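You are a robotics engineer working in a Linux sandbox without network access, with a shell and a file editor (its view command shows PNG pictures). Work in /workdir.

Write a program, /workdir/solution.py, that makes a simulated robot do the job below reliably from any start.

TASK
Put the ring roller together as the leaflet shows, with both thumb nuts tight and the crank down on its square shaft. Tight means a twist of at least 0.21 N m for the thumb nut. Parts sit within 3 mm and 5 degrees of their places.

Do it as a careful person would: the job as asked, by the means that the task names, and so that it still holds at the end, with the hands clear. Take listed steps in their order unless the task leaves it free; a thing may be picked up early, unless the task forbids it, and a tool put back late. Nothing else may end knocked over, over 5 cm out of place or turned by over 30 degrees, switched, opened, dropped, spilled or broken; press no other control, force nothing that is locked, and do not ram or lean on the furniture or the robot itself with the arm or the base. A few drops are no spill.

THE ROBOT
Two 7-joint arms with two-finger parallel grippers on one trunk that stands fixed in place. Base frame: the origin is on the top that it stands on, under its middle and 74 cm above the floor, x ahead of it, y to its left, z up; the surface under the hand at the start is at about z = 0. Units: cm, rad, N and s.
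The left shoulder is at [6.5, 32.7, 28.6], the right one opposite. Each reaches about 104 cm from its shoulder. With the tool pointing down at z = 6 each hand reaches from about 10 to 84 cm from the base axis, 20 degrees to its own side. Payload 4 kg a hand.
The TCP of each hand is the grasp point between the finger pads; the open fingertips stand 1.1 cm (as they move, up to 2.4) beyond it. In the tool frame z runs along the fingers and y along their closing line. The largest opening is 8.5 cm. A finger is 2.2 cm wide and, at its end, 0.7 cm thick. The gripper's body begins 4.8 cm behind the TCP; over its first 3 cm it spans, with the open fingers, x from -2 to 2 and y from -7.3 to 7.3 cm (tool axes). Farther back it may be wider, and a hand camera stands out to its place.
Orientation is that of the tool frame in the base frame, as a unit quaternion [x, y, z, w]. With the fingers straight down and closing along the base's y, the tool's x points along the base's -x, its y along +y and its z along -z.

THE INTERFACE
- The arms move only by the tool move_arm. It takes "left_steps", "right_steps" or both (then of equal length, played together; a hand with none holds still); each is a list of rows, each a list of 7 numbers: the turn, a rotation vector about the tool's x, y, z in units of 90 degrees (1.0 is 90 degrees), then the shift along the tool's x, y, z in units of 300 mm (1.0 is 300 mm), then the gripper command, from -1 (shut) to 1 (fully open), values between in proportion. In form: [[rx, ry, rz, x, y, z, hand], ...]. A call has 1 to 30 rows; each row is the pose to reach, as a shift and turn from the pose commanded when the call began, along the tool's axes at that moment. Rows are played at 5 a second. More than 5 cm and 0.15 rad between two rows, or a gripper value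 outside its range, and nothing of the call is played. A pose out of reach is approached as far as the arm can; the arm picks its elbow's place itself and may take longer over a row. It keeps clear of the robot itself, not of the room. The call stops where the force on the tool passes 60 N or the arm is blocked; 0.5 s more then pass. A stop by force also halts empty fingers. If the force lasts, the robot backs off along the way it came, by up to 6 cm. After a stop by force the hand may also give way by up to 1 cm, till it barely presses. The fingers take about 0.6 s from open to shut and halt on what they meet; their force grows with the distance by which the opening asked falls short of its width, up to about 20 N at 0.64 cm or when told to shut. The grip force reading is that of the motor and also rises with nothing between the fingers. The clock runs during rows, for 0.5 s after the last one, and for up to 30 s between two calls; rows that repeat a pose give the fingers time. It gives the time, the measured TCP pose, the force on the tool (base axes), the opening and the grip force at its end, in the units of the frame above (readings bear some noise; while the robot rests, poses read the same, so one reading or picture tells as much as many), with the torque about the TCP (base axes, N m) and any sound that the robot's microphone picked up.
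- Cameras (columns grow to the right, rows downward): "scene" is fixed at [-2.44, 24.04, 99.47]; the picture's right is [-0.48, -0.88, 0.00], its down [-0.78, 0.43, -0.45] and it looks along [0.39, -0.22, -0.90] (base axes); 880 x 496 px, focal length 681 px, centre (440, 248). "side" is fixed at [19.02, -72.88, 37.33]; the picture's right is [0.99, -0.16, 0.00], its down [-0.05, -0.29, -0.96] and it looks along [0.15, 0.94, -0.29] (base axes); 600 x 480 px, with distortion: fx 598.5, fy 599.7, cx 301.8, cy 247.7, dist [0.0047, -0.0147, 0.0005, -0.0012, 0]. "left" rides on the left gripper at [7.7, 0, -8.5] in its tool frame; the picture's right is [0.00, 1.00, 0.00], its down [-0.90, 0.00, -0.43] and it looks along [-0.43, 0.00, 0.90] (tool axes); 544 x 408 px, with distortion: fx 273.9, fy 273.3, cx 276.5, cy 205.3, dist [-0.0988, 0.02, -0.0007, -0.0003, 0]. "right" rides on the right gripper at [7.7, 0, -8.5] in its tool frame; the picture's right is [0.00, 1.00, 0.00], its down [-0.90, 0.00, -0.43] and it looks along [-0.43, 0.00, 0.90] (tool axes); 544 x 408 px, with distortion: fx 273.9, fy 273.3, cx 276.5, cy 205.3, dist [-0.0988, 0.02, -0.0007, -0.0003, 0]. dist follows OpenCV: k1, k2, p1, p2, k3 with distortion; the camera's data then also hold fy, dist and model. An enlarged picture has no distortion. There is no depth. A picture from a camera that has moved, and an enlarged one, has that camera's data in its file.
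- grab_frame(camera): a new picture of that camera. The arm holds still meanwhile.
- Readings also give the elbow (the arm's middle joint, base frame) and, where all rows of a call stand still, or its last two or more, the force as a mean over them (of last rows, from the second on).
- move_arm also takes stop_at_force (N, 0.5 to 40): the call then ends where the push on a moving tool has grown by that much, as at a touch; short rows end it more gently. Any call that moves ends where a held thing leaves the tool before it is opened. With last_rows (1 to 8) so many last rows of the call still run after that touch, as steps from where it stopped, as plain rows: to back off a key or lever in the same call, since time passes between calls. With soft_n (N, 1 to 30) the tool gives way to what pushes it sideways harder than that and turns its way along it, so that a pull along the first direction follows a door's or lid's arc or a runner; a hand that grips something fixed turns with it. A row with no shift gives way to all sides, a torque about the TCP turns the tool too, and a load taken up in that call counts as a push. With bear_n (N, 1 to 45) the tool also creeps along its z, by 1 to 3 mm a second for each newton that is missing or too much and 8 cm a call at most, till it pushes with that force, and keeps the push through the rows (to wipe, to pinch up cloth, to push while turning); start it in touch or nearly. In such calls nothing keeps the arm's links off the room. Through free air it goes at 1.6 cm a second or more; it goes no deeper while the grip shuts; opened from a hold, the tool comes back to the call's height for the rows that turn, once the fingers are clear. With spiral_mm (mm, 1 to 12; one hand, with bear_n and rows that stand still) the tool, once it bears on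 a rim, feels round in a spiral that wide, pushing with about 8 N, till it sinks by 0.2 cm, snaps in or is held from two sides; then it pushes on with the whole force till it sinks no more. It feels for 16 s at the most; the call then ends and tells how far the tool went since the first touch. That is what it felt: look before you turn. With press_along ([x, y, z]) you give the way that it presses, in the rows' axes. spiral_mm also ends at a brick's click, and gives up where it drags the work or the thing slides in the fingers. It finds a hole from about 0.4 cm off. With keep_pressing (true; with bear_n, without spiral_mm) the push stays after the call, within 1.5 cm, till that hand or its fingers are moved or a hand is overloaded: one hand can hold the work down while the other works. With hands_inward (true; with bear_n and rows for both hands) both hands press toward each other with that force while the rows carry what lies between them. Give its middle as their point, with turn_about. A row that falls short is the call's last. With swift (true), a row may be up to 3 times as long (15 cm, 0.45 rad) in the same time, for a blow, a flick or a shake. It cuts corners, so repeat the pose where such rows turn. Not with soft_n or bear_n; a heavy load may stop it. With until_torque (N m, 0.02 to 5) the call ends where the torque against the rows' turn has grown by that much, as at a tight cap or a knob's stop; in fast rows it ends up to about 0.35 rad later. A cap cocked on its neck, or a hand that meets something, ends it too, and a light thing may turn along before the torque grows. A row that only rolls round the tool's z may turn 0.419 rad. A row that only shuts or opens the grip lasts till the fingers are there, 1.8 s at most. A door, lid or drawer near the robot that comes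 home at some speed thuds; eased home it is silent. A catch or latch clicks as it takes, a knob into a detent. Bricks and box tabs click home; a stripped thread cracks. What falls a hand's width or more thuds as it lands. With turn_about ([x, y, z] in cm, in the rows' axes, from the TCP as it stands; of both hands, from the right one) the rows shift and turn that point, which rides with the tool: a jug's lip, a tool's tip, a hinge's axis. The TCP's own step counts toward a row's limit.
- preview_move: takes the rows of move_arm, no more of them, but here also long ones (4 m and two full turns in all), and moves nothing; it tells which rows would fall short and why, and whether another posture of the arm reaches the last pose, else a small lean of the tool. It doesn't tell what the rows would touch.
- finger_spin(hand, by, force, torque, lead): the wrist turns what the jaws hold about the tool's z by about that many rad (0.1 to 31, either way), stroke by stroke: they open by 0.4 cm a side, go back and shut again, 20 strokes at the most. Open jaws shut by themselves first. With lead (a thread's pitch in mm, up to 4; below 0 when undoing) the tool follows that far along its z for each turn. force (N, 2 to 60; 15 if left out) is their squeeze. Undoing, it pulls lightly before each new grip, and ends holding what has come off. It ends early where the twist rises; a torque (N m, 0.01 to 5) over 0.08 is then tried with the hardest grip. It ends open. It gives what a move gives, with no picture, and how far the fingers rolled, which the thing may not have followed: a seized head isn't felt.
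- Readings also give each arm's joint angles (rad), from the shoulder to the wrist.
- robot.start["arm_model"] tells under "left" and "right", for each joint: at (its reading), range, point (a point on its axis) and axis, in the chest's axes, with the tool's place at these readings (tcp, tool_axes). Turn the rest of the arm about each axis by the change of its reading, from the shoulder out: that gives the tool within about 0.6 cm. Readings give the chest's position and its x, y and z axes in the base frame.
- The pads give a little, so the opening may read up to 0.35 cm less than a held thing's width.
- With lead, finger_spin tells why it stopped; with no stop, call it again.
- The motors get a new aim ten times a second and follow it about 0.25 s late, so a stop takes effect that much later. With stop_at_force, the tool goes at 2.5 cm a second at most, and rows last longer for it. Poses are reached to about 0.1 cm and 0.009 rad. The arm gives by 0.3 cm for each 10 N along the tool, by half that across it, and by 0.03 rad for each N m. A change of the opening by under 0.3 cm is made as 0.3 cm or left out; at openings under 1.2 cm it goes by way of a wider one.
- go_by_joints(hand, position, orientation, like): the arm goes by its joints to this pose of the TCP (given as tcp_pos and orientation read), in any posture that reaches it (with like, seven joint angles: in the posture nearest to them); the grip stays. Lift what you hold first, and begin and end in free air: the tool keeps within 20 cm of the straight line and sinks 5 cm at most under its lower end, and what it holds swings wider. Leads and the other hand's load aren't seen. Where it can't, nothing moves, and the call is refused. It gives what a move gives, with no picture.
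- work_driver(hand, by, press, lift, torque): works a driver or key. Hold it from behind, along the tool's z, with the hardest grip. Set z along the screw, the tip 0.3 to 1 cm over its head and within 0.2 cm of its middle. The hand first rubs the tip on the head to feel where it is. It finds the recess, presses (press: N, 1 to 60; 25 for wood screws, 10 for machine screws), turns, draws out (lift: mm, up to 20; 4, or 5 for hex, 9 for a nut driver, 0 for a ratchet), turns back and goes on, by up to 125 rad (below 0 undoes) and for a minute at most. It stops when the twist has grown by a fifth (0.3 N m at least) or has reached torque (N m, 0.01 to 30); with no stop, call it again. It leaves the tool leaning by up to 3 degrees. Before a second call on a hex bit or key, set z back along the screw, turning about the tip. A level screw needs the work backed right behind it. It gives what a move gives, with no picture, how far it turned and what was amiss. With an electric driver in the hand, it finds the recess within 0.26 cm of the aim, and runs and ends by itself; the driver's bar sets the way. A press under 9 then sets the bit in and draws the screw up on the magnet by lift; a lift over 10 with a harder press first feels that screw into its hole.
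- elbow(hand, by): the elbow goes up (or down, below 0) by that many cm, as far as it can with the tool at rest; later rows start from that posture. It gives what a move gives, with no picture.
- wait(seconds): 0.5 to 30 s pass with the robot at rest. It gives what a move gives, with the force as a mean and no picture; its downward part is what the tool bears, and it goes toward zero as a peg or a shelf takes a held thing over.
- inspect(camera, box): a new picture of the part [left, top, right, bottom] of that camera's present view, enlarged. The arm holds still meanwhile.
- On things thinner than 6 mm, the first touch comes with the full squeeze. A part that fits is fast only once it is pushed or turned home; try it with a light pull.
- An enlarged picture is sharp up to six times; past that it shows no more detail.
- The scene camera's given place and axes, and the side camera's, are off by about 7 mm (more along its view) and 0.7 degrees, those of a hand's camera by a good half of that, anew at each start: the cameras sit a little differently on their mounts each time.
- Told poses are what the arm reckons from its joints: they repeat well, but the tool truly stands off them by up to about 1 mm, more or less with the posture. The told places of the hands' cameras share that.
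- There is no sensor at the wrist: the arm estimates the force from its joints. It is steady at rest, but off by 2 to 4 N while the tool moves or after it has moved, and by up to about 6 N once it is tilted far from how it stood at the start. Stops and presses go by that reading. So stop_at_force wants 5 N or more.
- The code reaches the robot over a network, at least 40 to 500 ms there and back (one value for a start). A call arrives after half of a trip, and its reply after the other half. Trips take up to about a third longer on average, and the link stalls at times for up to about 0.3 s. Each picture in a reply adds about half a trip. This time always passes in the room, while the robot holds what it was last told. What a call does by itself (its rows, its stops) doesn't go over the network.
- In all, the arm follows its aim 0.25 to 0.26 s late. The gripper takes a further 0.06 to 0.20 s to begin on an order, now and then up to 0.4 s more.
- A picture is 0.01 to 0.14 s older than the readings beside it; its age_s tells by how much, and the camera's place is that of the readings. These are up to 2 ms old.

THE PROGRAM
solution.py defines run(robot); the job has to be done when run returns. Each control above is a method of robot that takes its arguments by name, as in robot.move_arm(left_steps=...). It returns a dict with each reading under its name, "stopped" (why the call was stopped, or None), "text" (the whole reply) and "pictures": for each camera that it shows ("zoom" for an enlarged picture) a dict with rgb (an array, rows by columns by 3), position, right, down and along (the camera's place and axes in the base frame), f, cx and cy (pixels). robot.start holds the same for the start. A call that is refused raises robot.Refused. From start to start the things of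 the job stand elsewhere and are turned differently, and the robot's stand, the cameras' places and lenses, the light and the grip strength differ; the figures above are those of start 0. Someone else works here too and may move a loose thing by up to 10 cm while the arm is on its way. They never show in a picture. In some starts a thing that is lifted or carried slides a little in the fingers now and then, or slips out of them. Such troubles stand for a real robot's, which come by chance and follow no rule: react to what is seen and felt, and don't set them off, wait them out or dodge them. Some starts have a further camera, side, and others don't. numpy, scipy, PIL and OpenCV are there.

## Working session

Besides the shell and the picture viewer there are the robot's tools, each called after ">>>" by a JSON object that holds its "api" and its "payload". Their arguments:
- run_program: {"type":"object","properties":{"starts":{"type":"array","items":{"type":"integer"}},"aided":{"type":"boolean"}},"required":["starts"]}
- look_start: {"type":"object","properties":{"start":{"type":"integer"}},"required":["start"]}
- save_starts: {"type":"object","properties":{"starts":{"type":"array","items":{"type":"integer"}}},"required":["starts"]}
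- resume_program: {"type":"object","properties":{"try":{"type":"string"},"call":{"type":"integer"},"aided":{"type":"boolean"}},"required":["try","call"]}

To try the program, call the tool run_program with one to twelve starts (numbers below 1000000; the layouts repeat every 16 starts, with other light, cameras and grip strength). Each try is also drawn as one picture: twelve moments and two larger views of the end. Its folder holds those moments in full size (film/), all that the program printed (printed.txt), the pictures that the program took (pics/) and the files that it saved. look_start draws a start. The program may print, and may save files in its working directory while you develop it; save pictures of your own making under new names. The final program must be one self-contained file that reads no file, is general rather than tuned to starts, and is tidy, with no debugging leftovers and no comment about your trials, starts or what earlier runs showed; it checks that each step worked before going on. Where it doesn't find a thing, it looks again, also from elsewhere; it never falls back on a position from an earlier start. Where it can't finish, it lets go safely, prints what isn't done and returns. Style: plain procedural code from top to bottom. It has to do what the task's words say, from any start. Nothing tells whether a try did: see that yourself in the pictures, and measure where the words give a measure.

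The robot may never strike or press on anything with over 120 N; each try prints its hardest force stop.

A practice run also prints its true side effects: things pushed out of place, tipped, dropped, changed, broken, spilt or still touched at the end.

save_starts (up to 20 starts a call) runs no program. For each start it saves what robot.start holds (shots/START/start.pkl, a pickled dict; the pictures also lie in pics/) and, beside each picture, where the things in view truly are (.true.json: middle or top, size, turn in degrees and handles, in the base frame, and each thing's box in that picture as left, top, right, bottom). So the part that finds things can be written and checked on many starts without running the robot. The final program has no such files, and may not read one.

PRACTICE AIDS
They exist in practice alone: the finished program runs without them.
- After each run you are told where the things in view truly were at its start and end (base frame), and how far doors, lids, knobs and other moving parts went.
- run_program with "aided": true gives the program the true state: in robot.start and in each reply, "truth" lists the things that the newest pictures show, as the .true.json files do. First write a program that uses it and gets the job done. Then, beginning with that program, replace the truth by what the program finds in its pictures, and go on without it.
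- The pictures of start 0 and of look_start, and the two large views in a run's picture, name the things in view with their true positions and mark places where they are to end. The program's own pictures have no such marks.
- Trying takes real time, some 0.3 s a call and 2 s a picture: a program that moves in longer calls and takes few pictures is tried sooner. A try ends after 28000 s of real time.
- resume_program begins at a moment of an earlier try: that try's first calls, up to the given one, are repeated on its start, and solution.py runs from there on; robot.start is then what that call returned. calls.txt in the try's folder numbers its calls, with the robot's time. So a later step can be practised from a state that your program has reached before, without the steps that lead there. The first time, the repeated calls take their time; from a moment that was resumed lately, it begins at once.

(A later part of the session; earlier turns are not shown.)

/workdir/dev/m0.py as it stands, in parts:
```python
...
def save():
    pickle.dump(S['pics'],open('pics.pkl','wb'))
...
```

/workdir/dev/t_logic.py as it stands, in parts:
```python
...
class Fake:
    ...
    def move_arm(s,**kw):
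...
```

>>> {"api": "run_program", "payload": {"starts": [304,307,308,309,310,311,313,314,316,317,318,319]}}

```text
start 304: the program ran to its end; ended at 682 s after 297 calls; force stops 0; side effects: none; picture: runs/031_start304/film.png
truly, at the start (base frame, cm): bronze bush middle [38.4, 34.3, 1.8], turned 13.0 degrees; grooved roller middle [18.1, 6.7, 1.5], turned 41.0 degrees; bronze bush middle [38.5, 23.0, 1.8], turned 132.0 degrees; grooved roller middle [26.6, 23.5, 1.5], turned 37.0 degrees; knurled drive roller middle [17.9, -2.4, 2.5], turned 85.0 degrees; bridge plate middle [14.1, -14.9, 0.5], turned 9.0 degrees; crank middle [41.8, -17.6, 5.1], turned -112.0 degrees; thumb nut middle [35.0, 43.5, 0.8], turned -82.0 degrees; thumb nut middle [18.0, 15.1, 0.8], turned 177.0 degrees; crank rest middle [40.2, -14.0, 1.8], turned -58.0 degrees; leaflet middle [60.5, 13.5, 13.3], turned -82.0 degrees; rolled steel ring middle [63.9, 52.9, 2.4], turned -79.0 degrees; rolled steel ring middle [64.0, 53.0, 0.8], turned -90.0 degrees; roller rest middle [27.5, -29.0, 1.1], turned -90.0 degrees
truly, at the end (base frame, cm): bronze bush middle [28.2, 10.5, 3.8], turned -31.0 degrees; grooved roller middle [28.1, 10.6, 3.8], turned 43.0 degrees; bronze bush middle [28.2, 1.5, 3.8], turned 149.0 degrees; grooved roller middle [28.3, 1.5, 3.8], turned 65.0 degrees; knurled drive roller middle [34.6, 6.0, 5.0], turned 91.0 degrees; bridge plate middle [31.5, 6.0, 6.0], turned -90.0 degrees; crank middle [34.7, 0.8, 10.3], turned -89.0 degrees; thumb nut middle [28.2, 10.5, 7.2], turned -10.0 degrees; thumb nut middle [28.2, 1.5, 7.2], turned -119.0 degrees
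step 0 bush call 28 clock 71.2
step 1 bush call 47 clock 118.7
step 2 roller call 62 clock 141.7
step 3 roller call 77 clock 162.9
step 4 drive call 92 clock 185.6
step 5 bridge call 121 clock 240.7
step 6 nut call 138 clock 274.9
step 7 nut call 210 clock 445.0
step 8 crank call 265 clock 606.4
The ring roller is put together.
clock 682.3 real 1951

start 307: the program ran to its end; ended at 1077 s after 317 calls; force stops 0; side effects: none; picture: runs/031_start307/film.png
truly, at the start (base frame, cm): bronze bush middle [13.2, 27.4, 1.8], turned 52.0 degrees; grooved roller middle [40.0, 15.0, 1.5], turned 144.0 degrees; bronze bush middle [48.6, 14.8, 1.8], turned -75.0 degrees; grooved roller middle [14.5, 10.0, 1.5], turned -156.0 degrees; knurled drive roller middle [41.7, -42.3, 4.5], turned -127.0 degrees; bridge plate middle [21.3, -26.5, 0.5], turned 2.0 degrees; crank middle [15.7, -18.8, 2.9], turned 53.0 degrees; thumb nut middle [43.6, 30.9, 0.8], turned -85.0 degrees; thumb nut middle [22.1, 28.1, 0.8], turned -7.0 degrees; leaflet middle [60.4, -16.2, 13.3], turned -97.0 degrees; crank rest middle [40.5, -27.5, 1.8], turned -90.0 degrees; grease tin middle [67.0, -46.0, 4.3], turned -102.0 degrees; roller rest middle [27.5, -39.0, 1.1], turned -90.0 degrees; rolled steel ring middle [63.9, 42.9, 2.4], turned -79.0 degrees; rolled steel ring middle [64.0, 43.0, 0.8], turned -90.0 degrees
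truly, at the end (base frame, cm): bronze bush middle [28.2, -8.5, 3.8], turned 46.0 degrees; grooved roller middle [28.2, -8.5, 3.8], turned -172.0 degrees; bronze bush middle [28.1, 0.5, 3.8], turned -89.0 degrees; grooved roller middle [28.1, 0.5, 3.8], turned -171.0 degrees; knurled drive roller middle [34.6, -4.0, 5.0], turned -90.0 degrees; bridge plate middle [31.5, -4.0, 6.0], turned -90.0 degrees; crank middle [34.6, -9.1, 10.3], turned -90.0 degrees; thumb nut middle [28.2, -8.5, 7.2], turned -48.0 degrees; thumb nut middle [28.2, 0.5, 7.2], turned 32.0 degrees; roller rest middle [27.5, -39.0, 1.1], turned -90.0 degrees
step 0 bush call 30 clock 70.1
step 1 bush call 45 clock 99.9
step 2 roller call 66 clock 137.9
step 3 roller call 97 clock 183.8
step 4 drive call 112 clock 203.6
step 5 bridge call 127 clock 223.1
step 6 nut call 144 clock 252.7
step 7 nut call 205 clock 596.4
step 8 crank call 264 clock 957.1
The ring roller is put together.
clock 1076.7 real 3618

start 308: the program ran to its end; ended at 565 s after 255 calls; force stops 0; side effects: none; picture: runs/031_start308/film.png
truly, at the start (base frame, cm): bronze bush middle [16.7, 1.9, 1.8], turned 41.0 degrees; grooved roller middle [21.5, 10.5, 1.5], turned 95.0 degrees; bronze bush middle [19.2, 31.9, 1.8], turned 41.0 degrees; grooved roller middle [41.6, 8.1, 1.5], turned 109.0 degrees; knurled drive roller middle [29.7, -17.7, 4.5], turned -168.0 degrees; bridge plate middle [9.5, -17.3, 0.5], turned 153.0 degrees; crank middle [45.0, -7.1, 2.9], turned 101.0 degrees; thumb nut middle [39.7, 16.3, 0.8], turned -147.0 degrees; thumb nut middle [40.0, 36.3, 0.8], turned 154.0 degrees; leaflet middle [61.9, 4.1, 13.3], turned -92.0 degrees; crank rest middle [40.5, -27.5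, 1.8], turned -90.0 degrees; rolled steel ring middle [63.9, 42.9, 2.4], turned -79.0 degrees; rolled steel ring middle [64.0, 43.0, 0.8], turned -90.0 degrees; roller rest middle [27.5, -39.0, 1.1], turned -90.0 degrees
truly, at the end (base frame, cm): bronze bush middle [28.2, -8.5, 3.8], turned -6.0 degrees; grooved roller middle [28.3, 0.5, 3.8], turned 80.0 degrees; bronze bush middle [28.2, 0.5, 3.8], turned 70.0 degrees; grooved roller middle [28.3, -8.6, 3.8], turned 95.0 degrees; knurled drive roller middle [34.6, -4.0, 5.0], turned -179.0 degrees; bridge plate middle [31.5, -4.0, 6.0], turned -90.0 degrees; crank middle [34.7, -9.2, 10.3], turned -89.0 degrees; thumb nut middle [28.2, -8.5, 7.2], turned -64.0 degrees; thumb nut middle [28.2, 0.5, 7.2], turned 144.0 degrees; roller rest middle [27.5, -39.0, 1.1], turned -90.0 degrees
step 0 bush call 31 clock 62.2
step 1 bush call 47 clock 97.1
step 2 roller call 62 clock 115.5
step 3 roller call 77 clock 136.2
step 4 drive call 92 clock 156.2
step 5 bridge call 109 clock 180.3
step 6 nut call 124 clock 200.2
step 7 nut call 180 clock 404.8
step 8 crank call 235 clock 532.7
The ring roller is put together.
clock 565.4 real 1796

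start 309: the program ran to its end; ended at 803 s after 380 calls; force stops 0; side effects: none; picture: runs/031_start309/film.png
truly, at the start (base frame, cm): bronze bush middle [20.7, 9.5, 1.8], turned -74.0 degrees; grooved roller middle [11.4, 44.9, 1.5], turned -75.0 degrees; bronze bush middle [14.7, 20.4, 1.8], turned -138.0 degrees; grooved roller middle [30.1, 33.7, 1.5], turned 14.0 degrees; knurled drive roller middle [40.9, -20.1, 4.5], turned 169.0 degrees; bridge plate middle [17.8, -5.1, 0.5], turned 8.0 degrees; crank middle [35.9, 22.9, 3.8], turned 147.0 degrees; thumb nut middle [27.9, 51.3, 0.8], turned -173.0 degrees; thumb nut middle [26.7, 42.1, 0.8], turned -28.0 degrees; crank rest middle [40.5, -7.5, 1.8], turned -90.0 degrees; leaflet middle [60.7, 6.0, 13.3], turned -84.0 degrees; rolled steel ring middle [63.9, 62.9, 2.4], turned -79.0 degrees; rolled steel ring middle [64.0, 63.0, 0.8], turned -90.0 degrees; roller rest middle [27.5, -19.0, 1.1], turned -90.0 degrees
truly, at the end (base frame, cm): bronze bush middle [28.2, 11.5, 3.8], turned -39.0 degrees; grooved roller middle [28.2, 11.5, 3.8], turned -59.0 degrees; bronze bush middle [28.2, 20.6, 3.8], turned -114.0 degrees; grooved roller middle [28.2, 20.5, 3.8], turned 30.0 degrees; knurled drive roller middle [34.6, 16.0, 5.0], turned -90.0 degrees; bridge plate middle [31.5, 16.1, 6.0], turned -90.0 degrees; crank middle [34.6, 11.0, 10.3], turned -90.0 degrees; thumb nut middle [28.2, 20.5, 7.2], turned -165.0 degrees; thumb nut middle [28.2, 11.5, 7.2], turned -55.0 degrees
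step 0 bush call 41 clock 84.1
step 1 bush call 67 clock 126.5
step 2 roller call 82 clock 145.7
step 3 roller call 97 clock 165.1
step 4 drive call 135 clock 236.4
step 5 bridge call 181 clock 322.9
step 6 nut call 196 clock 345.1
step 7 nut call 290 clock 563.7
step 8 crank call 348 clock 724.1
The ring roller is put together.
clock 803.4 real 2333

start 310: the program ran to its end; ended at 892 s after 299 calls; force stops 0; side effects: none; picture: runs/031_start310/film.png
truly, at the start (base frame, cm): bronze bush middle [43.6, 0.6, 1.8], turned 133.0 degrees; grooved roller middle [5.5, 21.5, 1.5], turned -38.0 degrees; bronze bush middle [17.8, 15.0, 1.8], turned 77.0 degrees; grooved roller middle [26.2, 27.9, 1.5], turned -32.0 degrees; knurled drive roller middle [18.0, -29.3, 4.5], turned -58.0 degrees; bridge plate middle [14.6, -13.6, 0.5], turned 128.0 degrees; crank middle [41.4, -11.3, 1.3], turned 153.0 degrees; thumb nut middle [32.7, 35.7, 0.8], turned -78.0 degrees; thumb nut middle [23.8, 36.4, 0.8], turned -135.0 degrees; crank rest middle [37.1, -21.1, 1.8], turned -100.0 degrees; leaflet middle [60.9, 2.4, 13.3], turned -88.0 degrees; roller rest middle [27.5, -29.0, 1.1], turned -90.0 degrees; grease tin middle [67.0, -36.0, 4.3], turned -102.0 degrees
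truly, at the end (base frame, cm): bronze bush middle [28.2, 10.5, 3.7], turned 131.0 degrees; grooved roller middle [28.2, 10.5, 3.8], turned -98.0 degrees; bronze bush middle [28.2, 1.5, 3.8], turned 48.0 degrees; grooved roller middle [28.2, 1.5, 3.8], turned -92.0 degrees; knurled drive roller middle [34.6, 6.0, 5.0], turned -90.0 degrees; bridge plate middle [31.5, 6.0, 6.0], turned -90.0 degrees; crank middle [34.6, 1.0, 10.3], turned -90.0 degrees; thumb nut middle [28.2, 10.5, 7.2], turned -88.0 degrees; thumb nut middle [28.2, 1.5, 7.2], turned -96.0 degrees
step 0 bush call 30 clock 64.9
step 1 bush call 46 clock 104.1
step 2 roller call 61 clock 126.9
step 3 roller call 76 clock 153.1
step 4 drive call 91 clock 177.0
step 5 bridge call 110 clock 221.1
step 6 nut call 125 clock 250.4
step 7 nut call 194 clock 595.9
step 8 crank call 255 clock 789.3
The ring roller is put together.
clock 892.1 real 2730

start 311: the program ran to its end; ended at 615 s after 299 calls; force stops 0; side effects: none; picture: runs/031_start311/film.png
truly, at the start (base frame, cm): bronze bush middle [14.3, -19.3, 1.8], turned 149.0 degrees; grooved roller middle [18.9, -0.5, 1.5], turned -84.0 degrees; bronze bush middle [29.9, 36.0, 1.8], turned -167.0 degrees; grooved roller middle [40.6, 28.7, 1.5], turned 138.0 degrees; knurled drive roller middle [27.5, -41.8, 2.5], turned -82.0 degrees; bridge plate middle [27.6, -23.0, 0.5], turned 137.0 degrees; crank middle [25.9, -30.6, 2.9], turned -165.0 degrees; thumb nut middle [17.1, 8.4, 0.8], turned 20.0 degrees; thumb nut middle [23.2, 11.1, 0.8], turned -58.0 degrees; leaflet middle [58.5, -1.7, 13.3], turned -78.0 degrees; crank rest middle [40.5, -27.5, 1.8], turned -90.0 degrees; roller rest middle [17.0,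 -41.5, 1.1], turned -82.0 degrees
truly, at the end (base frame, cm): bronze bush middle [28.2, -8.5, 3.8], turned 165.0 degrees; grooved roller middle [28.2, 0.4, 3.8], turned -53.0 degrees; bronze bush middle [28.2, 0.5, 3.8], turned -150.0 degrees; grooved roller middle [28.3, -8.5, 3.8], turned 90.0 degrees; knurled drive roller middle [34.6, -4.1, 5.0], turned 90.0 degrees; bridge plate middle [31.6, -4.0, 6.0], turned -90.0 degrees; crank middle [34.6, -9.1, 10.5], turned -90.0 degrees; thumb nut middle [28.2, -8.5, 7.2], turned 89.0 degrees; thumb nut middle [28.2, 0.5, 7.2], turned 7.0 degrees; roller rest middle [17.0, -41.5, 1.1], turned -82.0 degrees
step 0 bush call 29 clock 67.6
step 1 bush call 86 clock 174.4
step 2 roller call 103 clock 207.5
step 3 roller call 118 clock 229.0
step 4 drive call 133 clock 251.1
step 5 bridge call 149 clock 279.2
step 6 nut call 167 clock 315.5
step 7 nut call 224 clock 456.3
step 8 crank call 279 clock 573.4
The ring roller is put together.
clock 615.1 real 1705

start 313: the program ran to its end; ended at 563 s after 290 calls; force stops 0; side effects: none; picture: runs/031_start313/film.png
truly, at the start (base frame, cm): bronze bush middle [40.6, 32.6, 1.8], turned 67.0 degrees; grooved roller middle [23.0, 39.9, 1.5], turned 133.0 degrees; bronze bush middle [39.4, 41.9, 1.8], turned 145.0 degrees; grooved roller middle [28.0, 61.2, 1.5], turned -143.0 degrees; knurled drive roller middle [13.0, -12.5, 4.5], turned -41.0 degrees; bridge plate middle [12.8, 16.1, 0.5], turned -145.0 degrees; crank middle [41.1, 28.2, 2.9], turned 162.0 degrees; thumb nut middle [19.8, 28.5, 0.8], turned 65.0 degrees; thumb nut middle [31.1, 42.7, 0.8], turned -66.0 degrees; crank rest middle [40.5, -7.5, 1.8], turned -90.0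 degrees; leaflet middle [61.7, 25.2, 13.3], turned -86.0 degrees; roller rest middle [27.5, -19.0, 1.1], turned -90.0 degrees; rolled steel ring middle [63.9, 62.9, 2.4], turned -79.0 degrees; rolled steel ring middle [64.0, 63.0, 0.8], turned -90.0 degrees
truly, at the end (base frame, cm): bronze bush middle [28.3, 11.5, 3.7], turned -34.0 degrees; grooved roller middle [28.3, 11.5, 3.8], turned 88.0 degrees; bronze bush middle [28.2, 20.5, 3.8], turned 96.0 degrees; grooved roller middle [28.2, 20.4, 3.8], turned 144.0 degrees; knurled drive roller middle [34.6, 16.0, 5.0], turned 1.0 degrees; bridge plate middle [31.5, 16.0, 6.0], turned -90.0 degrees; crank middle [34.6, 10.9, 10.3], turned -89.0 degrees; thumb nut middle [28.2, 11.5, 7.2], turned 169.0 degrees; thumb nut middle [28.2, 20.5, 7.2], turned 11.0 degrees
step 0 bush call 53 clock 105.3
step 1 bush call 68 clock 146.9
step 2 roller call 83 clock 171.9
step 3 roller call 98 clock 194.4
step 4 drive call 115 clock 222.8
step 5 bridge call 132 clock 251.1
step 6 nut call 149 clock 281.1
step 7 nut call 206 clock 408.0
step 8 crank call 271 clock 536.5
The ring roller is put together.
clock 562.9 real 1595

start 314: the program ran to its end; ended at 793 s after 266 calls; force stops 0; side effects: none; picture: runs/031_start314/film.png
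truly, at the start (base frame, cm): bronze bush middle [28.7, 28.3, 1.8], turned -164.0 degrees; grooved roller middle [14.9, 5.7, 1.5], turned 143.0 degrees; bronze bush middle [30.3, 33.2, 1.8], turned -172.0 degrees; grooved roller middle [29.6, 20.8, 1.5], turned -92.0 degrees; knurled drive roller middle [25.7, -22.0, 4.5], turned -155.0 degrees; bridge plate middle [11.2, -17.0, 0.5], turned -98.0 degrees; crank middle [37.8, -33.7, 2.9], turned -173.0 degrees; thumb nut middle [39.3, 5.7, 0.8], turned -162.0 degrees; thumb nut middle [4.7, 8.5, 0.8], turned 134.0 degrees; leaflet middle [53.4, 3.2, 13.3], turned -90.0 degrees; crank rest middle [35.5, -22.5, 1.8], turned -90.0 degrees; rolled steel ring middle [58.9, 47.9, 2.4], turned -79.0 degrees; rolled steel ring middle [59.0, 48.0, 0.8], turned -90.0 degrees; roller rest middle [22.5, -34.0, 1.1], turned -90.0 degrees; grease tin middle [62.0, -41.0, 4.3], turned -102.0 degrees
truly, at the end (base frame, cm): bronze bush middle [23.2, 5.5, 3.8], turned 153.0 degrees; grooved roller middle [23.2, 5.5, 3.8], turned 131.0 degrees; bronze bush middle [23.2, -3.5, 3.8], turned -127.0 degrees; grooved roller middle [23.2, -3.4, 3.8], turned -47.0 degrees; knurled drive roller middle [29.6, 1.0, 5.0], turned -179.0 degrees; bridge plate middle [26.6, 1.0, 6.0], turned -90.0 degrees; crank middle [29.7, -4.1, 10.3], turned -89.0 degrees; thumb nut middle [23.2, 5.5, 7.2], turned -96.0 degrees; thumb nut middle [23.2, -3.5, 7.2], turned -144.0 degrees; roller rest middle [22.5, -34.0, 1.1], turned -90.0 degrees
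step 0 bush call 28 clock 72.2
step 1 bush call 44 clock 108.3
step 2 roller call 59 clock 135.0
step 3 roller call 74 clock 157.6
step 4 drive call 89 clock 180.9
step 5 bridge call 106 clock 214.1
step 6 nut call 121 clock 240.4
step 7 nut call 177 clock 451.3
step 8 crank call 248 clock 757.5
The ring roller is put together.
clock 793.3 real 2560

start 316: the program ran to its end; ended at 655 s after 277 calls; force stops 0; side effects: none; picture: runs/031_start316/film.png
truly, at the start (base frame, cm): bronze bush middle [39.4, 16.4, 1.8], turned 14.0 degrees; grooved roller middle [25.5, 21.2, 1.5], turned -100.0 degrees; bronze bush middle [22.1, 29.0, 1.8], turned 159.0 degrees; grooved roller middle [11.0, 4.6, 1.5], turned 118.0 degrees; knurled drive roller middle [35.7, -36.7, 4.5], turned -32.0 degrees; bridge plate middle [20.0, -18.3, 0.5], turned -132.0 degrees; crank middle [16.6, -20.2, 2.9], turned -61.0 degrees; thumb nut middle [9.6, 12.5, 0.8], turned -109.0 degrees; thumb nut middle [3.9, 22.9, 0.8], turned 92.0 degrees; leaflet middle [55.4, 5.5, 13.3], turned -95.0 degrees; crank rest middle [35.5, -22.5, 1.8], turned -90.0 degrees; roller rest middle [22.5, -34.0, 1.1], turned -90.0 degrees; grease tin middle [62.0, -41.0, 4.3], turned -102.0 degrees
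truly, at the end (base frame, cm): bronze bush middle [23.2, -3.4, 3.8], turned 14.0 degrees; grooved roller middle [23.2, -3.4, 3.8], turned -71.0 degrees; bronze bush middle [23.2, 5.5, 3.7], turned -176.0 degrees; grooved roller middle [23.2, 5.4, 3.8], turned 90.0 degrees; knurled drive roller middle [29.6, 1.0, 5.0], turned 1.0 degrees; bridge plate middle [26.5, 1.0, 6.0], turned -90.0 degrees; crank middle [29.7, -4.1, 10.3], turned -89.0 degrees; thumb nut middle [23.2, -3.5, 7.2], turned -60.0 degrees; thumb nut middle [23.2, 5.5, 7.2], turned -143.0 degrees; roller rest middle [22.5, -34.0, 1.1], turned -90.0 degrees
step 0 bush call 28 clock 69.3
step 1 bush call 44 clock 106.6
step 2 roller call 59 clock 133.1
step 3 roller call 74 clock 156.7
step 4 drive call 89 clock 181.5
step 5 bridge call 104 clock 206.7
step 6 nut call 133 clock 276.2
step 7 nut call 203 clock 467.9
step 8 crank call 258 clock 613.2
The ring roller is put together.
clock 655.3 real 1844

start 317: the program ran to its end; ended at 638 s after 290 calls; force stops 0; side effects: none; picture: runs/031_start317/film.png
truly, at the start (base frame, cm): bronze bush middle [19.6, -20.9, 1.8], turned 16.0 degrees; grooved roller middle [39.6, 41.0, 1.5], turned -113.0 degrees; bronze bush middle [27.3, 16.0, 1.8], turned 84.0 degrees; grooved roller middle [19.0, 20.5, 1.5], turned 23.0 degrees; knurled drive roller middle [24.1, -27.5, 4.5], turned -71.0 degrees; bridge plate middle [15.2, -6.3, 0.5], turned -131.0 degrees; crank middle [41.5, -14.7, 1.3], turned 64.0 degrees; thumb nut middle [33.3, 31.4, 0.8], turned 63.0 degrees; thumb nut middle [35.2, 23.4, 0.8], turned 25.0 degrees; crank rest middle [40.5, -27.5, 1.8], turned -90.0 degrees; roller rest middle [27.5, -39.0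, 1.1], turned -90.0 degrees; leaflet middle [57.6, -8.3, 13.3], turned -94.0 degrees; grease tin middle [67.0, -46.0, 4.3], turned -102.0 degrees
truly, at the end (base frame, cm): bronze bush middle [28.2, -8.5, 3.8], turned 48.0 degrees; grooved roller middle [28.2, -8.4, 3.8], turned -170.0 degrees; bronze bush middle [28.2, 0.6, 3.8], turned 56.0 degrees; grooved roller middle [28.2, 0.6, 3.8], turned 10.0 degrees; knurled drive roller middle [34.6, -4.1, 5.0], turned -90.0 degrees; bridge plate middle [31.5, -4.0, 6.0], turned -90.0 degrees; crank middle [34.6, -9.2, 10.3], turned -90.0 degrees; thumb nut middle [28.2, -8.5, 7.2], turned 128.0 degrees; thumb nut middle [28.2, 0.5, 7.2], turned 141.0 degrees; roller rest middle [27.5, -39.0, 1.1], turned -90.0 degrees
step 0 bush call 32 clock 70.3
step 1 bush call 48 clock 108.4
step 2 roller call 66 clock 142.4
step 3 roller call 83 clock 174.1
step 4 drive call 99 clock 203.5
step 5 bridge call 114 clock 222.7
step 6 nut call 129 clock 244.6
step 7 nut call 186 clock 378.1
step 8 crank call 241 clock 507.4
The ring roller is put together.
clock 638.1 real 1732

start 318: the program ran to its end; ended at 560 s after 293 calls; force stops 0; side effects: none; picture: runs/031_start318/film.png
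truly, at the start (base frame, cm): bronze bush middle [37.8, -52.6, 1.8], turned 75.0 degrees; grooved roller middle [22.9, -45.1, 1.5], turned 81.0 degrees; bronze bush middle [19.2, -9.0, 1.8], turned -14.0 degrees; grooved roller middle [25.4, -59.1, 1.5], turned -52.0 degrees; knurled drive roller middle [6.9, -21.6, 4.5], turned 15.0 degrees; bridge plate middle [36.1, -16.3, 0.5], turned 162.0 degrees; crank middle [49.5, -26.1, 2.9], turned -35.0 degrees; thumb nut middle [12.8, -55.7, 0.8], turned -72.0 degrees; thumb nut middle [34.1, -37.2, 0.8], turned -66.0 degrees; roller rest middle [22.5, 9.0, 1.1], turned 90.0 degrees
truly, at the end (base frame, cm): bronze bush middle [21.8, -30.5, 3.8], turned 14.0 degrees; grooved roller middle [21.8, -21.5, 3.8], turned 146.0 degrees; bronze bush middle [21.8, -21.5, 3.7], turned -30.0 degrees; grooved roller middle [21.8, -30.5, 3.8], turned -111.0 degrees; knurled drive roller middle [15.4, -26.0, 5.0], turned 0.0 degrees; bridge plate middle [18.5, -26.0, 6.0], turned 90.0 degrees; crank middle [15.4, -21.0, 10.5], turned 90.0 degrees; thumb nut middle [21.8, -30.5, 7.2], turned 61.0 degrees; thumb nut middle [21.8, -21.5, 7.2], turned -30.0 degrees
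step 0 bush call 27 clock 52.7
step 1 bush call 43 clock 84.5
step 2 roller call 58 clock 103.6
step 3 roller call 73 clock 125.5
step 4 drive call 105 clock 171.6
step 5 bridge call 122 clock 198.2
step 6 nut call 137 clock 217.2
step 7 nut call 206 clock 374.6
step 8 crank call 272 clock 515.2
The ring roller is put together.
clock 560.0 real 1552

start 319: the program ran to its end; ended at 586 s after 286 calls; force stops 0; side effects: none; picture: runs/031_start319/film.png
truly, at the start (base frame, cm): bronze bush middle [36.1, 30.6, 1.8], turned 102.0 degrees; grooved roller middle [55.1, 43.8, 1.5], turned 4.0 degrees; bronze bush middle [22.2, 28.8, 1.8], turned 29.0 degrees; grooved roller middle [43.0, 38.3, 1.5], turned 148.0 degrees; knurled drive roller middle [30.7, -30.5, 2.5], turned 14.0 degrees; bridge plate middle [17.1, -4.0, 0.5], turned 113.0 degrees; crank middle [22.4, -1.0, 3.5], turned -12.0 degrees; thumb nut middle [26.0, 50.4, 0.8], turned 82.0 degrees; thumb nut middle [46.2, 12.3, 0.8], turned 60.0 degrees; crank rest middle [40.5, -7.5, 1.8], turned -90.0 degrees; roller rest middle [27.5, -21.2, 1.1], turned -76.0 degrees; leaflet middle [61.3, 16.2, 13.3], turned -86.0 degrees; grease tin middle [67.0, -26.0, 4.3], turned -102.0 degrees
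truly, at the end (base frame, cm): bronze bush middle [28.2, 20.5, 3.8], turned 131.0 degrees; grooved roller middle [28.2, 11.5, 3.8], turned -89.0 degrees; bronze bush middle [28.2, 11.5, 3.8], turned 15.0 degrees; grooved roller middle [28.2, 20.5, 3.8], turned 103.0 degrees; knurled drive roller middle [34.6, 15.9, 5.0], turned 179.0 degrees; bridge plate middle [31.6, 16.0, 6.0], turned -90.0 degrees; crank middle [34.4, 10.8, 10.3], turned -91.0 degrees; thumb nut middle [28.2, 20.5, 7.2], turned 101.0 degrees; thumb nut middle [28.2, 11.5, 7.2], turned 140.0 degrees
step 0 bush call 37 clock 84.2
step 1 bush call 55 clock 120.3
step 2 roller call 70 clock 139.5
step 3 roller call 87 clock 167.4
step 4 drive call 102 clock 192.2
step 5 bridge call 119 clock 227.0
step 6 nut call 150 clock 299.0
step 7 nut call 205 clock 426.9
step 8 crank call 260 clock 547.9
The ring roller is put together.
clock 586.2 real 1647
```

```bash
cd /workdir; cat dev/odd; for r in runs/031_*; do echo $r; grep -h "finger_spin" $r/log.txt | sed -E "s/.*#([0-9]+) finger_spin (left|right).*'torque': ([0-9.]+)\} p \[[^,]*, [^,]*, ([0-9.]+)\].* Mz ([-0-9.]+) q \[[^]]*\]/   #\1 \2 T\3 z\4 Mz\5/" | cut -c1-170; done
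```

```text
#!/bin/bash
# odd RUN..: the unusual lines of the logs
for r in "$@"; do echo "=========== $r"; dev/lg $r '#1 ' '' 400 | grep -E 'DROP|False|STOP|stopped|out of reach|go_by|REFUSED|set_aside|spiral|None$|STEP|finger_spin|thud|sound|crack|click' | grep -v '<set_down>' | sed -e 's/=== STEP \([0-9]\) \([a-z]*\).*/S\1 \2/' -e 's/ w [0-9.]* F / F /' | cut -c1-${W:-190}; done
runs/031_start304
   #206 right T0.42 z9.07 Mz-0.14 the twist at the wrist rose to the torque asked for fingers rolled: 2.356 | strokes: 3 | stopped: 
   #261 right T0.42 z8.87 Mz0.17 the twist at the wrist rose to the torque asked for fingers rolled: 5.236 | strokes: 6 | stopped: 
runs/031_start307
   #198 right T0.42 z9.03 Mz-0.05  fingers rolled: 11.781 | strokes: 7
   #199 right T0.38 z9.21 Mz-0.13  fingers rolled: 9.39 | strokes: 8
   #200 right T0.34 z9.35 Mz-0.19  fingers rolled: 9.372 | strokes: 7
   #201 right T0.3 z9.32 Mz-0.16 the twist at the wrist rose to the torque asked for fingers rolled: 0.017 | strokes: 2 | stopped: 
   #257 left T0.42 z9.16 Mz-0.1  fingers rolled: 13.003 | strokes: 5
   #258 left T0.38 z9.26 Mz-0.1  fingers rolled: 7.976 | strokes: 10
   #259 left T0.34 z9.4 Mz0.02  fingers rolled: 6.266 | strokes: 9
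   #260 left T0.3 z9.48 Mz-0.07 the twist at the wrist rose to the torque asked for fingers rolled: 2.897 | strokes: 6 | stopped: 
runs/031_start308
   #175 left T0.42 z9.32 Mz-0.08  fingers rolled: 12.165 | strokes: 6
   #176 left T0.38 z9.39 Mz-0.08 the twist at the wrist rose to the torque asked for fingers rolled: 3.648 | strokes: 6 | stopped: 
   #231 left T0.42 z8.99 Mz0.02 the twist at the wrist rose to the torque asked for fingers rolled: 2.618 | strokes: 4 | stopped: 
runs/031_start309
   #286 left T0.42 z8.89 Mz-0.1 the twist at the wrist rose to the torque asked for fingers rolled: 5.725 | strokes: 6 | stopped: 
   #344 right T0.42 z8.93 Mz-0.14 the twist at the wrist rose to the torque asked for fingers rolled: 3.264 | strokes: 7 | stopped: 
runs/031_start310
   #188 left T0.42 z9.32 Mz0.03  fingers rolled: 10.838 | strokes: 6
   #189 left T0.38 z9.52 Mz0.05  fingers rolled: 9.093 | strokes: 5
   #190 left T0.34 z9.73 Mz-0.09 the twist at the wrist rose to the torque asked for fingers rolled: 3.962 | strokes: 7 | stopped: 
   #251 left T0.42 z9.31 Mz0.03 the twist at the wrist rose to the torque asked for fingers rolled: 7.575 | strokes: 7 | stopped: 
runs/031_start311
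   #220 right T0.42 z8.83 Mz0.06 the twist at the wrist rose to the torque asked for fingers rolled: 2.059 | strokes: 4 | stopped: 
   #275 right T0.42 z9.06 Mz0.03 the twist at the wrist rose to the torque asked for fingers rolled: 2.566 | strokes: 3 | stopped: 
runs/031_start313
   #202 left T0.42 z8.92 Mz-0.08 the twist at the wrist rose to the torque asked for fingers rolled: 2.094 | strokes: 3 | stopped: 
   #267 right T0.42 z9.11 Mz0.1 the twist at the wrist rose to the torque asked for fingers rolled: 1.676 | strokes: 3 | stopped: 
runs/031_start314
   #172 left T0.42 z9.44 Mz-0.09 it turns too hard, or the strokes slip, at about 0.38 N m fingers rolled: 8.098 | strokes: 7 | stopped: 
   #173 left T0.38 z9.61 Mz-0.08 the twist at the wrist rose to the torque asked for fingers rolled: 2.862 | strokes: 4 | stopped: 
   #242 right T0.42 z9.31 Mz-0.02  fingers rolled: 11.624 | strokes: 7
   #243 right T0.38 z9.32 Mz0.05  fingers rolled: 9.599 | strokes: 6
   #244 right T0.34 z9.32 Mz0.12 the twist at the wrist rose to the torque asked for fingers rolled: 2.164 | strokes: 4 | stopped: 
runs/031_start316
   #199 right T0.42 z8.84 Mz-0.06 the twist at the wrist rose to the torque asked for fingers rolled: 2.513 | strokes: 4 | stopped: 
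   #254 right T0.42 z8.86 Mz-0.17 the twist at the wrist rose to the torque asked for fingers rolled: 3.595 | strokes: 5 | stopped: 
runs/031_start317
   #182 right T0.42 z8.81 Mz0.03 the twist at the wrist rose to the torque asked for fingers rolled: 2.478 | strokes: 3 | stopped: 
   #237 right T0.42 z8.86 Mz0.09 the twist at the wrist rose to the torque asked for fingers rolled: 2.74 | strokes: 3 | stopped: 
runs/031_start318
   #202 left T0.42 z9.08 Mz0.05 the twist at the wrist rose to the torque asked for fingers rolled: 2.164 | strokes: 3 | stopped: 
   #268 left T0.42 z9.08 Mz-0.06 the twist at the wrist rose to the torque asked for fingers rolled: 2.007 | strokes: 3 | stopped: 
runs/031_start319
   #201 left T0.42 z9.06 Mz-0.05 the twist at the wrist rose to the torque asked for fingers rolled: 2.531 | strokes: 3 | stopped: 
   #256 left T0.42 z9.05 Mz-0.09 the twist at the wrist rose to the torque asked for fingers rolled: 2.129 | strokes: 3 | stopped: 
```

```bash
cd /workdir && python - <<'E'
from PIL import Image
import glob
fs=sorted(glob.glob('runs/031_*/film.png'))
W=Image.new('RGB',(4*400,3*330))
for i,f in enumerate(fs):
    im=Image.open(f).convert('RGB').crop((0,615,640,985))
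    W.paste(im.crop((120,20,560,370)).resize((400,330)),((i%4)*400,(i//4)*330))
W.save('/tmp/ends031.png')
E
```

```text
(no output)
```

View /tmp/ends031.png

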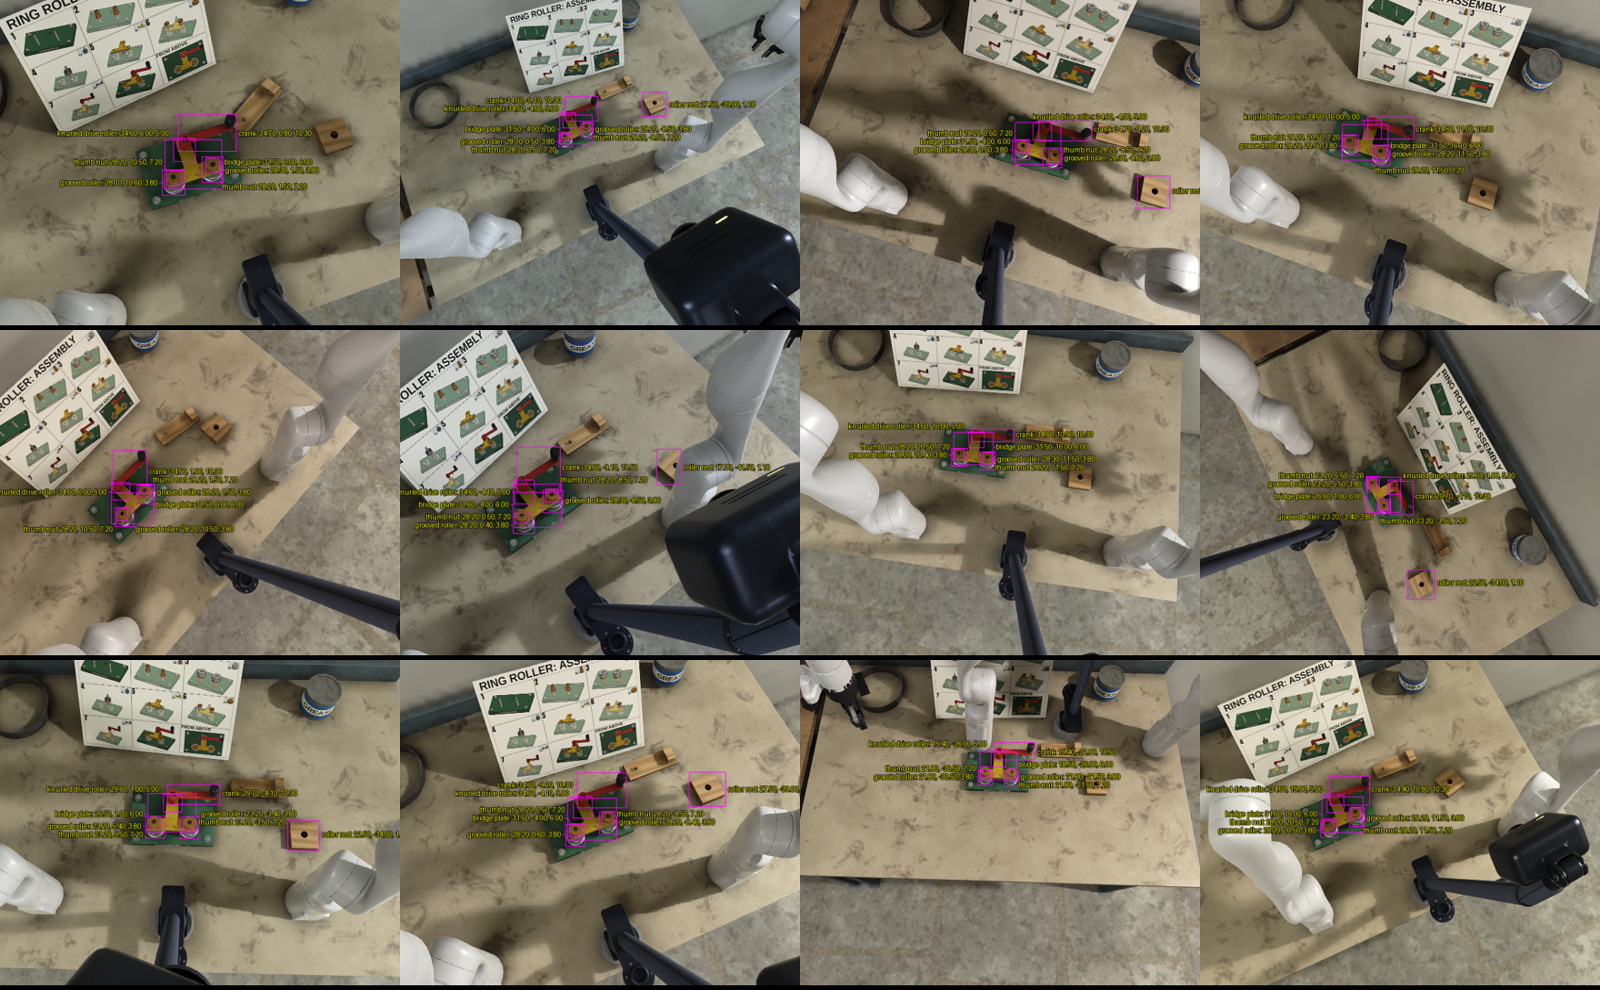

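```bash
cd /workdir && sed -n 1,3p runs/031_start307/calls.txt | cut -c1-200; grep -n "finger_spin" runs/031_start307/calls.txt | cut -c1-200; cat > solution.py <<'E'
import numpy as np
from scipy.spatial.transform import Rotation
def run(robot):
    hand = 'left'
    def go(rz, g, z=0.0):
        return robot.move_arm(**{hand + '_steps': [[0, 0, rz / (np.pi / 2), 0, 0, z / 30, g]] * 3})
    def show(tag, r):
        m = Rotation.from_quat(r[hand + '_orientation']).as_matrix()
        t = robot.grab_frame(camera=hand).get('truth') or []
        nuts = [(np.round(x['centre'], 2).tolist(), {k: v for k, v in x.items() if 'turn' in k or 'yaw' in k}) for x in t if 'nut' in x['name']]
        print(tag, 'Mz', r[hand + '_moment'][2], 'tool %.2f' % np.degrees(np.arctan2(m[1, 0], m[0, 0])), 'w', r[hand + '_gripper_width'], r[hand + '_grasp_force'], nuts)
    go(0, 0.08, 0.5)
    for i in range(4): show('open +', go(0.02, 0.08))
    go(0, -1); go(0, -1)
    for i in range(10): show('grip +', go(0.02, -1))
    go(0, 0.08)
    for i in range(4): show('open -', go(-0.02, 0.08))
    go(0, -1); go(0, -1)
    for i in range(16): show('grip -', go(-0.02, -1))
    go(0, 0.08)
E
```

```text
1 1.1 s move_arm
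2 6.2 s move_arm
3 9.0 s move_arm
198:198 444.7 s finger_spin
199:199 511.9 s finger_spin
200:200 582.1 s finger_spin
201:201 594.1 s finger_spin
257:257 760.0 s finger_spin
258:258 847.1 s finger_spin
259:259 918.8 s finger_spin
260:260 954.8 s finger_spin
```

>>> {"api": "resume_program", "payload": {"try": "031_start307", "call": 260, "aided": true}}

```text
start 307: the program ran to its end; ended at 1021 s after 75 calls; force stops 0; side effects: none; picture: runs/032_start307/film.png
truly, at the start (base frame, cm): bronze bush middle [13.2, 27.4, 1.8], turned 52.0 degrees; grooved roller middle [40.0, 15.0, 1.5], turned 144.0 degrees; bronze bush middle [48.6, 14.8, 1.8], turned -75.0 degrees; grooved roller middle [14.5, 10.0, 1.5], turned -156.0 degrees; knurled drive roller middle [41.7, -42.3, 4.5], turned -127.0 degrees; bridge plate middle [21.3, -26.5, 0.5], turned 2.0 degrees; crank middle [15.7, -18.8, 2.9], turned 53.0 degrees; thumb nut middle [43.6, 30.9, 0.8], turned -85.0 degrees; thumb nut middle [22.1, 28.1, 0.8], turned -7.0 degrees; leaflet middle [60.4, -16.2, 13.3], turned -97.0 degrees; crank rest middle [40.5, -27.5, 1.8], turned -90.0 degrees; grease tin middle [67.0, -46.0, 4.3], turned -102.0 degrees; roller rest middle [27.5, -39.0, 1.1], turned -90.0 degrees; rolled steel ring middle [63.9, 42.9, 2.4], turned -79.0 degrees; rolled steel ring middle [64.0, 43.0, 0.8], turned -90.0 degrees
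truly, at the end (base frame, cm): bronze bush middle [28.2, -8.5, 3.8], turned 46.0 degrees; grooved roller middle [28.2, -8.5, 3.8], turned -172.0 degrees; bronze bush middle [28.1, 0.5, 3.8], turned -89.0 degrees; grooved roller middle [28.1, 0.5, 3.8], turned -171.0 degrees; knurled drive roller middle [34.6, -4.0, 5.0], turned -90.0 degrees; bridge plate middle [31.5, -4.0, 6.0], turned -90.0 degrees; crank middle [15.7, -18.8, 2.9], turned 53.0 degrees; thumb nut middle [28.2, -8.5, 7.2], turned -45.0 degrees; thumb nut middle [28.2, 0.5, 7.2], turned 32.0 degrees; crank rest middle [40.5, -27.5, 1.8], turned -90.0 degrees; roller rest middle [27.5, -39.0, 1.1], turned -90.0 degrees; leaflet middle [60.4, -16.2, 13.3], turned -97.0 degrees
 32.0})]
grip + Mz 0.09 tool -169.56 w 3.05 24.0 [([28.2, -8.5, 7.2], {'yaw': -48.0}), ([28.2, 0.5, 7.2], {'yaw': 32.0})]
grip + Mz -0.02 tool -170.94 w 3.05 24.0 [([28.2, -8.5, 7.2], {'yaw': -48.0}), ([28.2, 0.5, 7.2], {'yaw': 32.0})]
open - Mz -0.01 tool -170.02 w 4.65 0.0 [([28.2, -8.5, 7.2], {'yaw': -48.0}), ([28.2, 0.5, 7.2], {'yaw': 32.0})]
open - Mz 0.03 tool -168.98 w 4.65 0.0 [([28.2, -8.5, 7.2], {'yaw': -48.0}), ([28.2, 0.5, 7.2], {'yaw': 32.0})]
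open - Mz 0.02 tool -168.06 w 4.65 0.0 [([28.2, -8.5, 7.2], {'yaw': -48.0}), ([28.2, 0.5, 7.2], {'yaw': 32.0})]
open - Mz -0.03 tool -166.68 w 4.65 0.0 [([28.2, -8.5, 7.2], {'yaw': -48.0}), ([28.2, 0.5, 7.2], {'yaw': 32.0})]
grip - Mz -0.14 tool -165.75 w 3.05 23.4 [([28.2, -8.5, 7.2], {'yaw': -48.0}), ([28.2, 0.5, 7.2], {'yaw': 32.0})]
grip - Mz -0.08 tool -164.26 w 3.0 23.6 [([28.2, -8.5, 7.2], {'yaw': -48.0}), ([28.2, 0.5, 7.2], {'yaw': 32.0})]
grip - Mz -0.14 tool -163.32 w 3.0 23.2 [([28.2, -8.5, 7.2], {'yaw': -48.0}), ([28.2, 0.5, 7.2], {'yaw': 32.0})]
grip - Mz -0.11 tool -162.17 w 3.0 23.0 [([28.2, -8.5, 7.2], {'yaw': -48.0}), ([28.2, 0.5, 7.2], {'yaw': 32.0})]
grip - Mz -0.11 tool -161.11 w 3.0 23.6 [([28.2, -8.5, 7.2], {'yaw': -48.0}), ([28.2, 0.5, 7.2], {'yaw': 32.0})]
grip - Mz -0.17 tool -160.08 w 3.0 22.7 [([28.2, -8.5, 7.2], {'yaw': -48.0}), ([28.2, 0.5, 7.2], {'yaw': 32.0})]
grip - Mz -0.17 tool -158.57 w 3.0 22.7 [([28.2, -8.5, 7.2], {'yaw': -48.0}), ([28.2, 0.5, 7.2], {'yaw': 32.0})]
grip - Mz 0.0 tool -157.52 w 2.97 22.4 [([28.2, -8.5, 7.2], {'yaw': -48.0}), ([28.2, 0.5, 7.2], {'yaw': 32.0})]
grip - Mz -0.03 tool -156.46 w 2.97 22.1 [([28.2, -8.5, 7.2], {'yaw': -48.0}), ([28.2, 0.5, 7.2], {'yaw': 32.0})]
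grip - Mz -0.07 tool -155.40 w 2.97 22.1 [([28.2, -8.5, 7.2], {'yaw': -48.0}), ([28.2, 0.5, 7.2], {'yaw': 32.0})]
grip - Mz -0.11 tool -154.24 w 2.97 22.8 [([28.2, -8.5, 7.2], {'yaw': -48.0}), ([28.2, 0.5, 7.2], {'yaw': 32.0})]
grip - Mz -0.17 tool -153.18 w 2.91 22.0 [([28.2, -8.5, 7.2], {'yaw': -48.0}), ([28.2, 0.5, 7.2], {'yaw': 32.0})]
grip - Mz -0.22 tool -152.23 w 2.91 22.2 [([28.2, -8.5, 7.2], {'yaw': -47.0}), ([28.2, 0.5, 7.2], {'yaw': 32.0})]
grip - Mz -0.51 tool -150.93 w 2.91 22.8 [([28.2, -8.5, 7.2], {'yaw': -47.0}), ([28.2, 0.5, 7.2], {'yaw': 32.0})]
grip - Mz -0.3 tool -149.62 w 2.97 21.6 [([28.2, -8.5, 7.2], {'yaw': -46.0}), ([28.2, 0.5, 7.2], {'yaw': 32.0})]
grip - Mz -0.4 tool -148.68 w 2.97 22.6 [([28.2, -8.5, 7.2], {'yaw': -45.0}), ([28.2, 0.5, 7.2], {'yaw': 32.0})]
```

```bash
cd /workdir; sed -E 's/\[\(\[28.2, -8.5, 7.2\], //; s/\), \(\[28.2, 0.5, 7.2\].*//' runs/032_start307/printed.txt; sed -n 255,260p runs/031_start307/calls.txt; grep "#260 " runs/031_start307/log.txt | cut -c1-200
```

```text
open + Mz 0.01 tool -156.21 w 4.48 0.1 {'yaw': -48.0}
open + Mz -0.13 tool -157.16 w 4.48 0.0 {'yaw': -48.0}
open + Mz -0.02 tool -158.57 w 4.48 0.1 {'yaw': -48.0}
open + Mz -0.11 tool -159.61 w 4.48 0.0 {'yaw': -48.0}
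grip + Mz 0.04 tool -160.42 w 3.0 24.0 {'yaw': -48.0}
grip + Mz 0.11 tool -161.58 w 3.0 23.4 {'yaw': -48.0}
grip + Mz 0.15 tool -162.86 w 3.0 23.3 {'yaw': -48.0}
grip + Mz 0.13 tool -164.01 w 3.0 23.5 {'yaw': -48.0}
grip + Mz 0.16 tool -165.18 w 3.05 24.0 {'yaw': -48.0}
grip + Mz 0.29 tool -166.11 w 3.05 24.2 {'yaw': -48.0}
grip + Mz 0.13 tool -167.37 w 3.05 23.8 {'yaw': -48.0}
grip + Mz 0.12 tool -168.64 w 3.05 23.6 {'yaw': -48.0}
grip + Mz 0.09 tool -169.56 w 3.05 24.0 {'yaw': -48.0}
grip + Mz -0.02 tool -170.94 w 3.05 24.0 {'yaw': -48.0}
open - Mz -0.01 tool -170.02 w 4.65 0.0 {'yaw': -48.0}
open - Mz 0.03 tool -168.98 w 4.65 0.0 {'yaw': -48.0}
open - Mz 0.02 tool -168.06 w 4.65 0.0 {'yaw': -48.0}
open - Mz -0.03 tool -166.68 w 4.65 0.0 {'yaw': -48.0}
grip - Mz -0.14 tool -165.75 w 3.05 23.4 {'yaw': -48.0}
grip - Mz -0.08 tool -164.26 w 3.0 23.6 {'yaw': -48.0}
grip - Mz -0.14 tool -163.32 w 3.0 23.2 {'yaw': -48.0}
grip - Mz -0.11 tool -162.17 w 3.0 23.0 {'yaw': -48.0}
grip - Mz -0.11 tool -161.11 w 3.0 23.6 {'yaw': -48.0}
grip - Mz -0.17 tool -160.08 w 3.0 22.7 {'yaw': -48.0}
grip - Mz -0.17 tool -158.57 w 3.0 22.7 {'yaw': -48.0}
grip - Mz 0.0 tool -157.52 w 2.97 22.4 {'yaw': -48.0}
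grip - Mz -0.03 tool -156.46 w 2.97 22.1 {'yaw': -48.0}
grip - Mz -0.07 tool -155.40 w 2.97 22.1 {'yaw': -48.0}
grip - Mz -0.11 tool -154.24 w 2.97 22.8 {'yaw': -48.0}
grip - Mz -0.17 tool -153.18 w 2.91 22.0 {'yaw': -48.0}
grip - Mz -0.22 tool -152.23 w 2.91 22.2 {'yaw': -47.0}
grip - Mz -0.51 tool -150.93 w 2.91 22.8 {'yaw': -47.0}
grip - Mz -0.3 tool -149.62 w 2.97 21.6 {'yaw': -46.0}
grip - Mz -0.4 tool -148.68 w 2.97 22.6 {'yaw': -45.0}
255 704.2 s move_arm
256 706.6 s move_arm
257 760.0 s finger_spin
258 847.1 s finger_spin
259 918.8 s finger_spin
260 954.8 s finger_spin
[ 954.8] #260 finger_spin left 0 {'hand': 'left', 'by': 13, 'lead': 1.5, 'torque': 0.3} p [28.17, -8.52, 9.48] w 4.48 F [-0.8, -0.5, -0.8] Mz -0.07 q [ 0.7  0.7 -0.6  1.7  0.6  0.9  1.1] the twist at 
```

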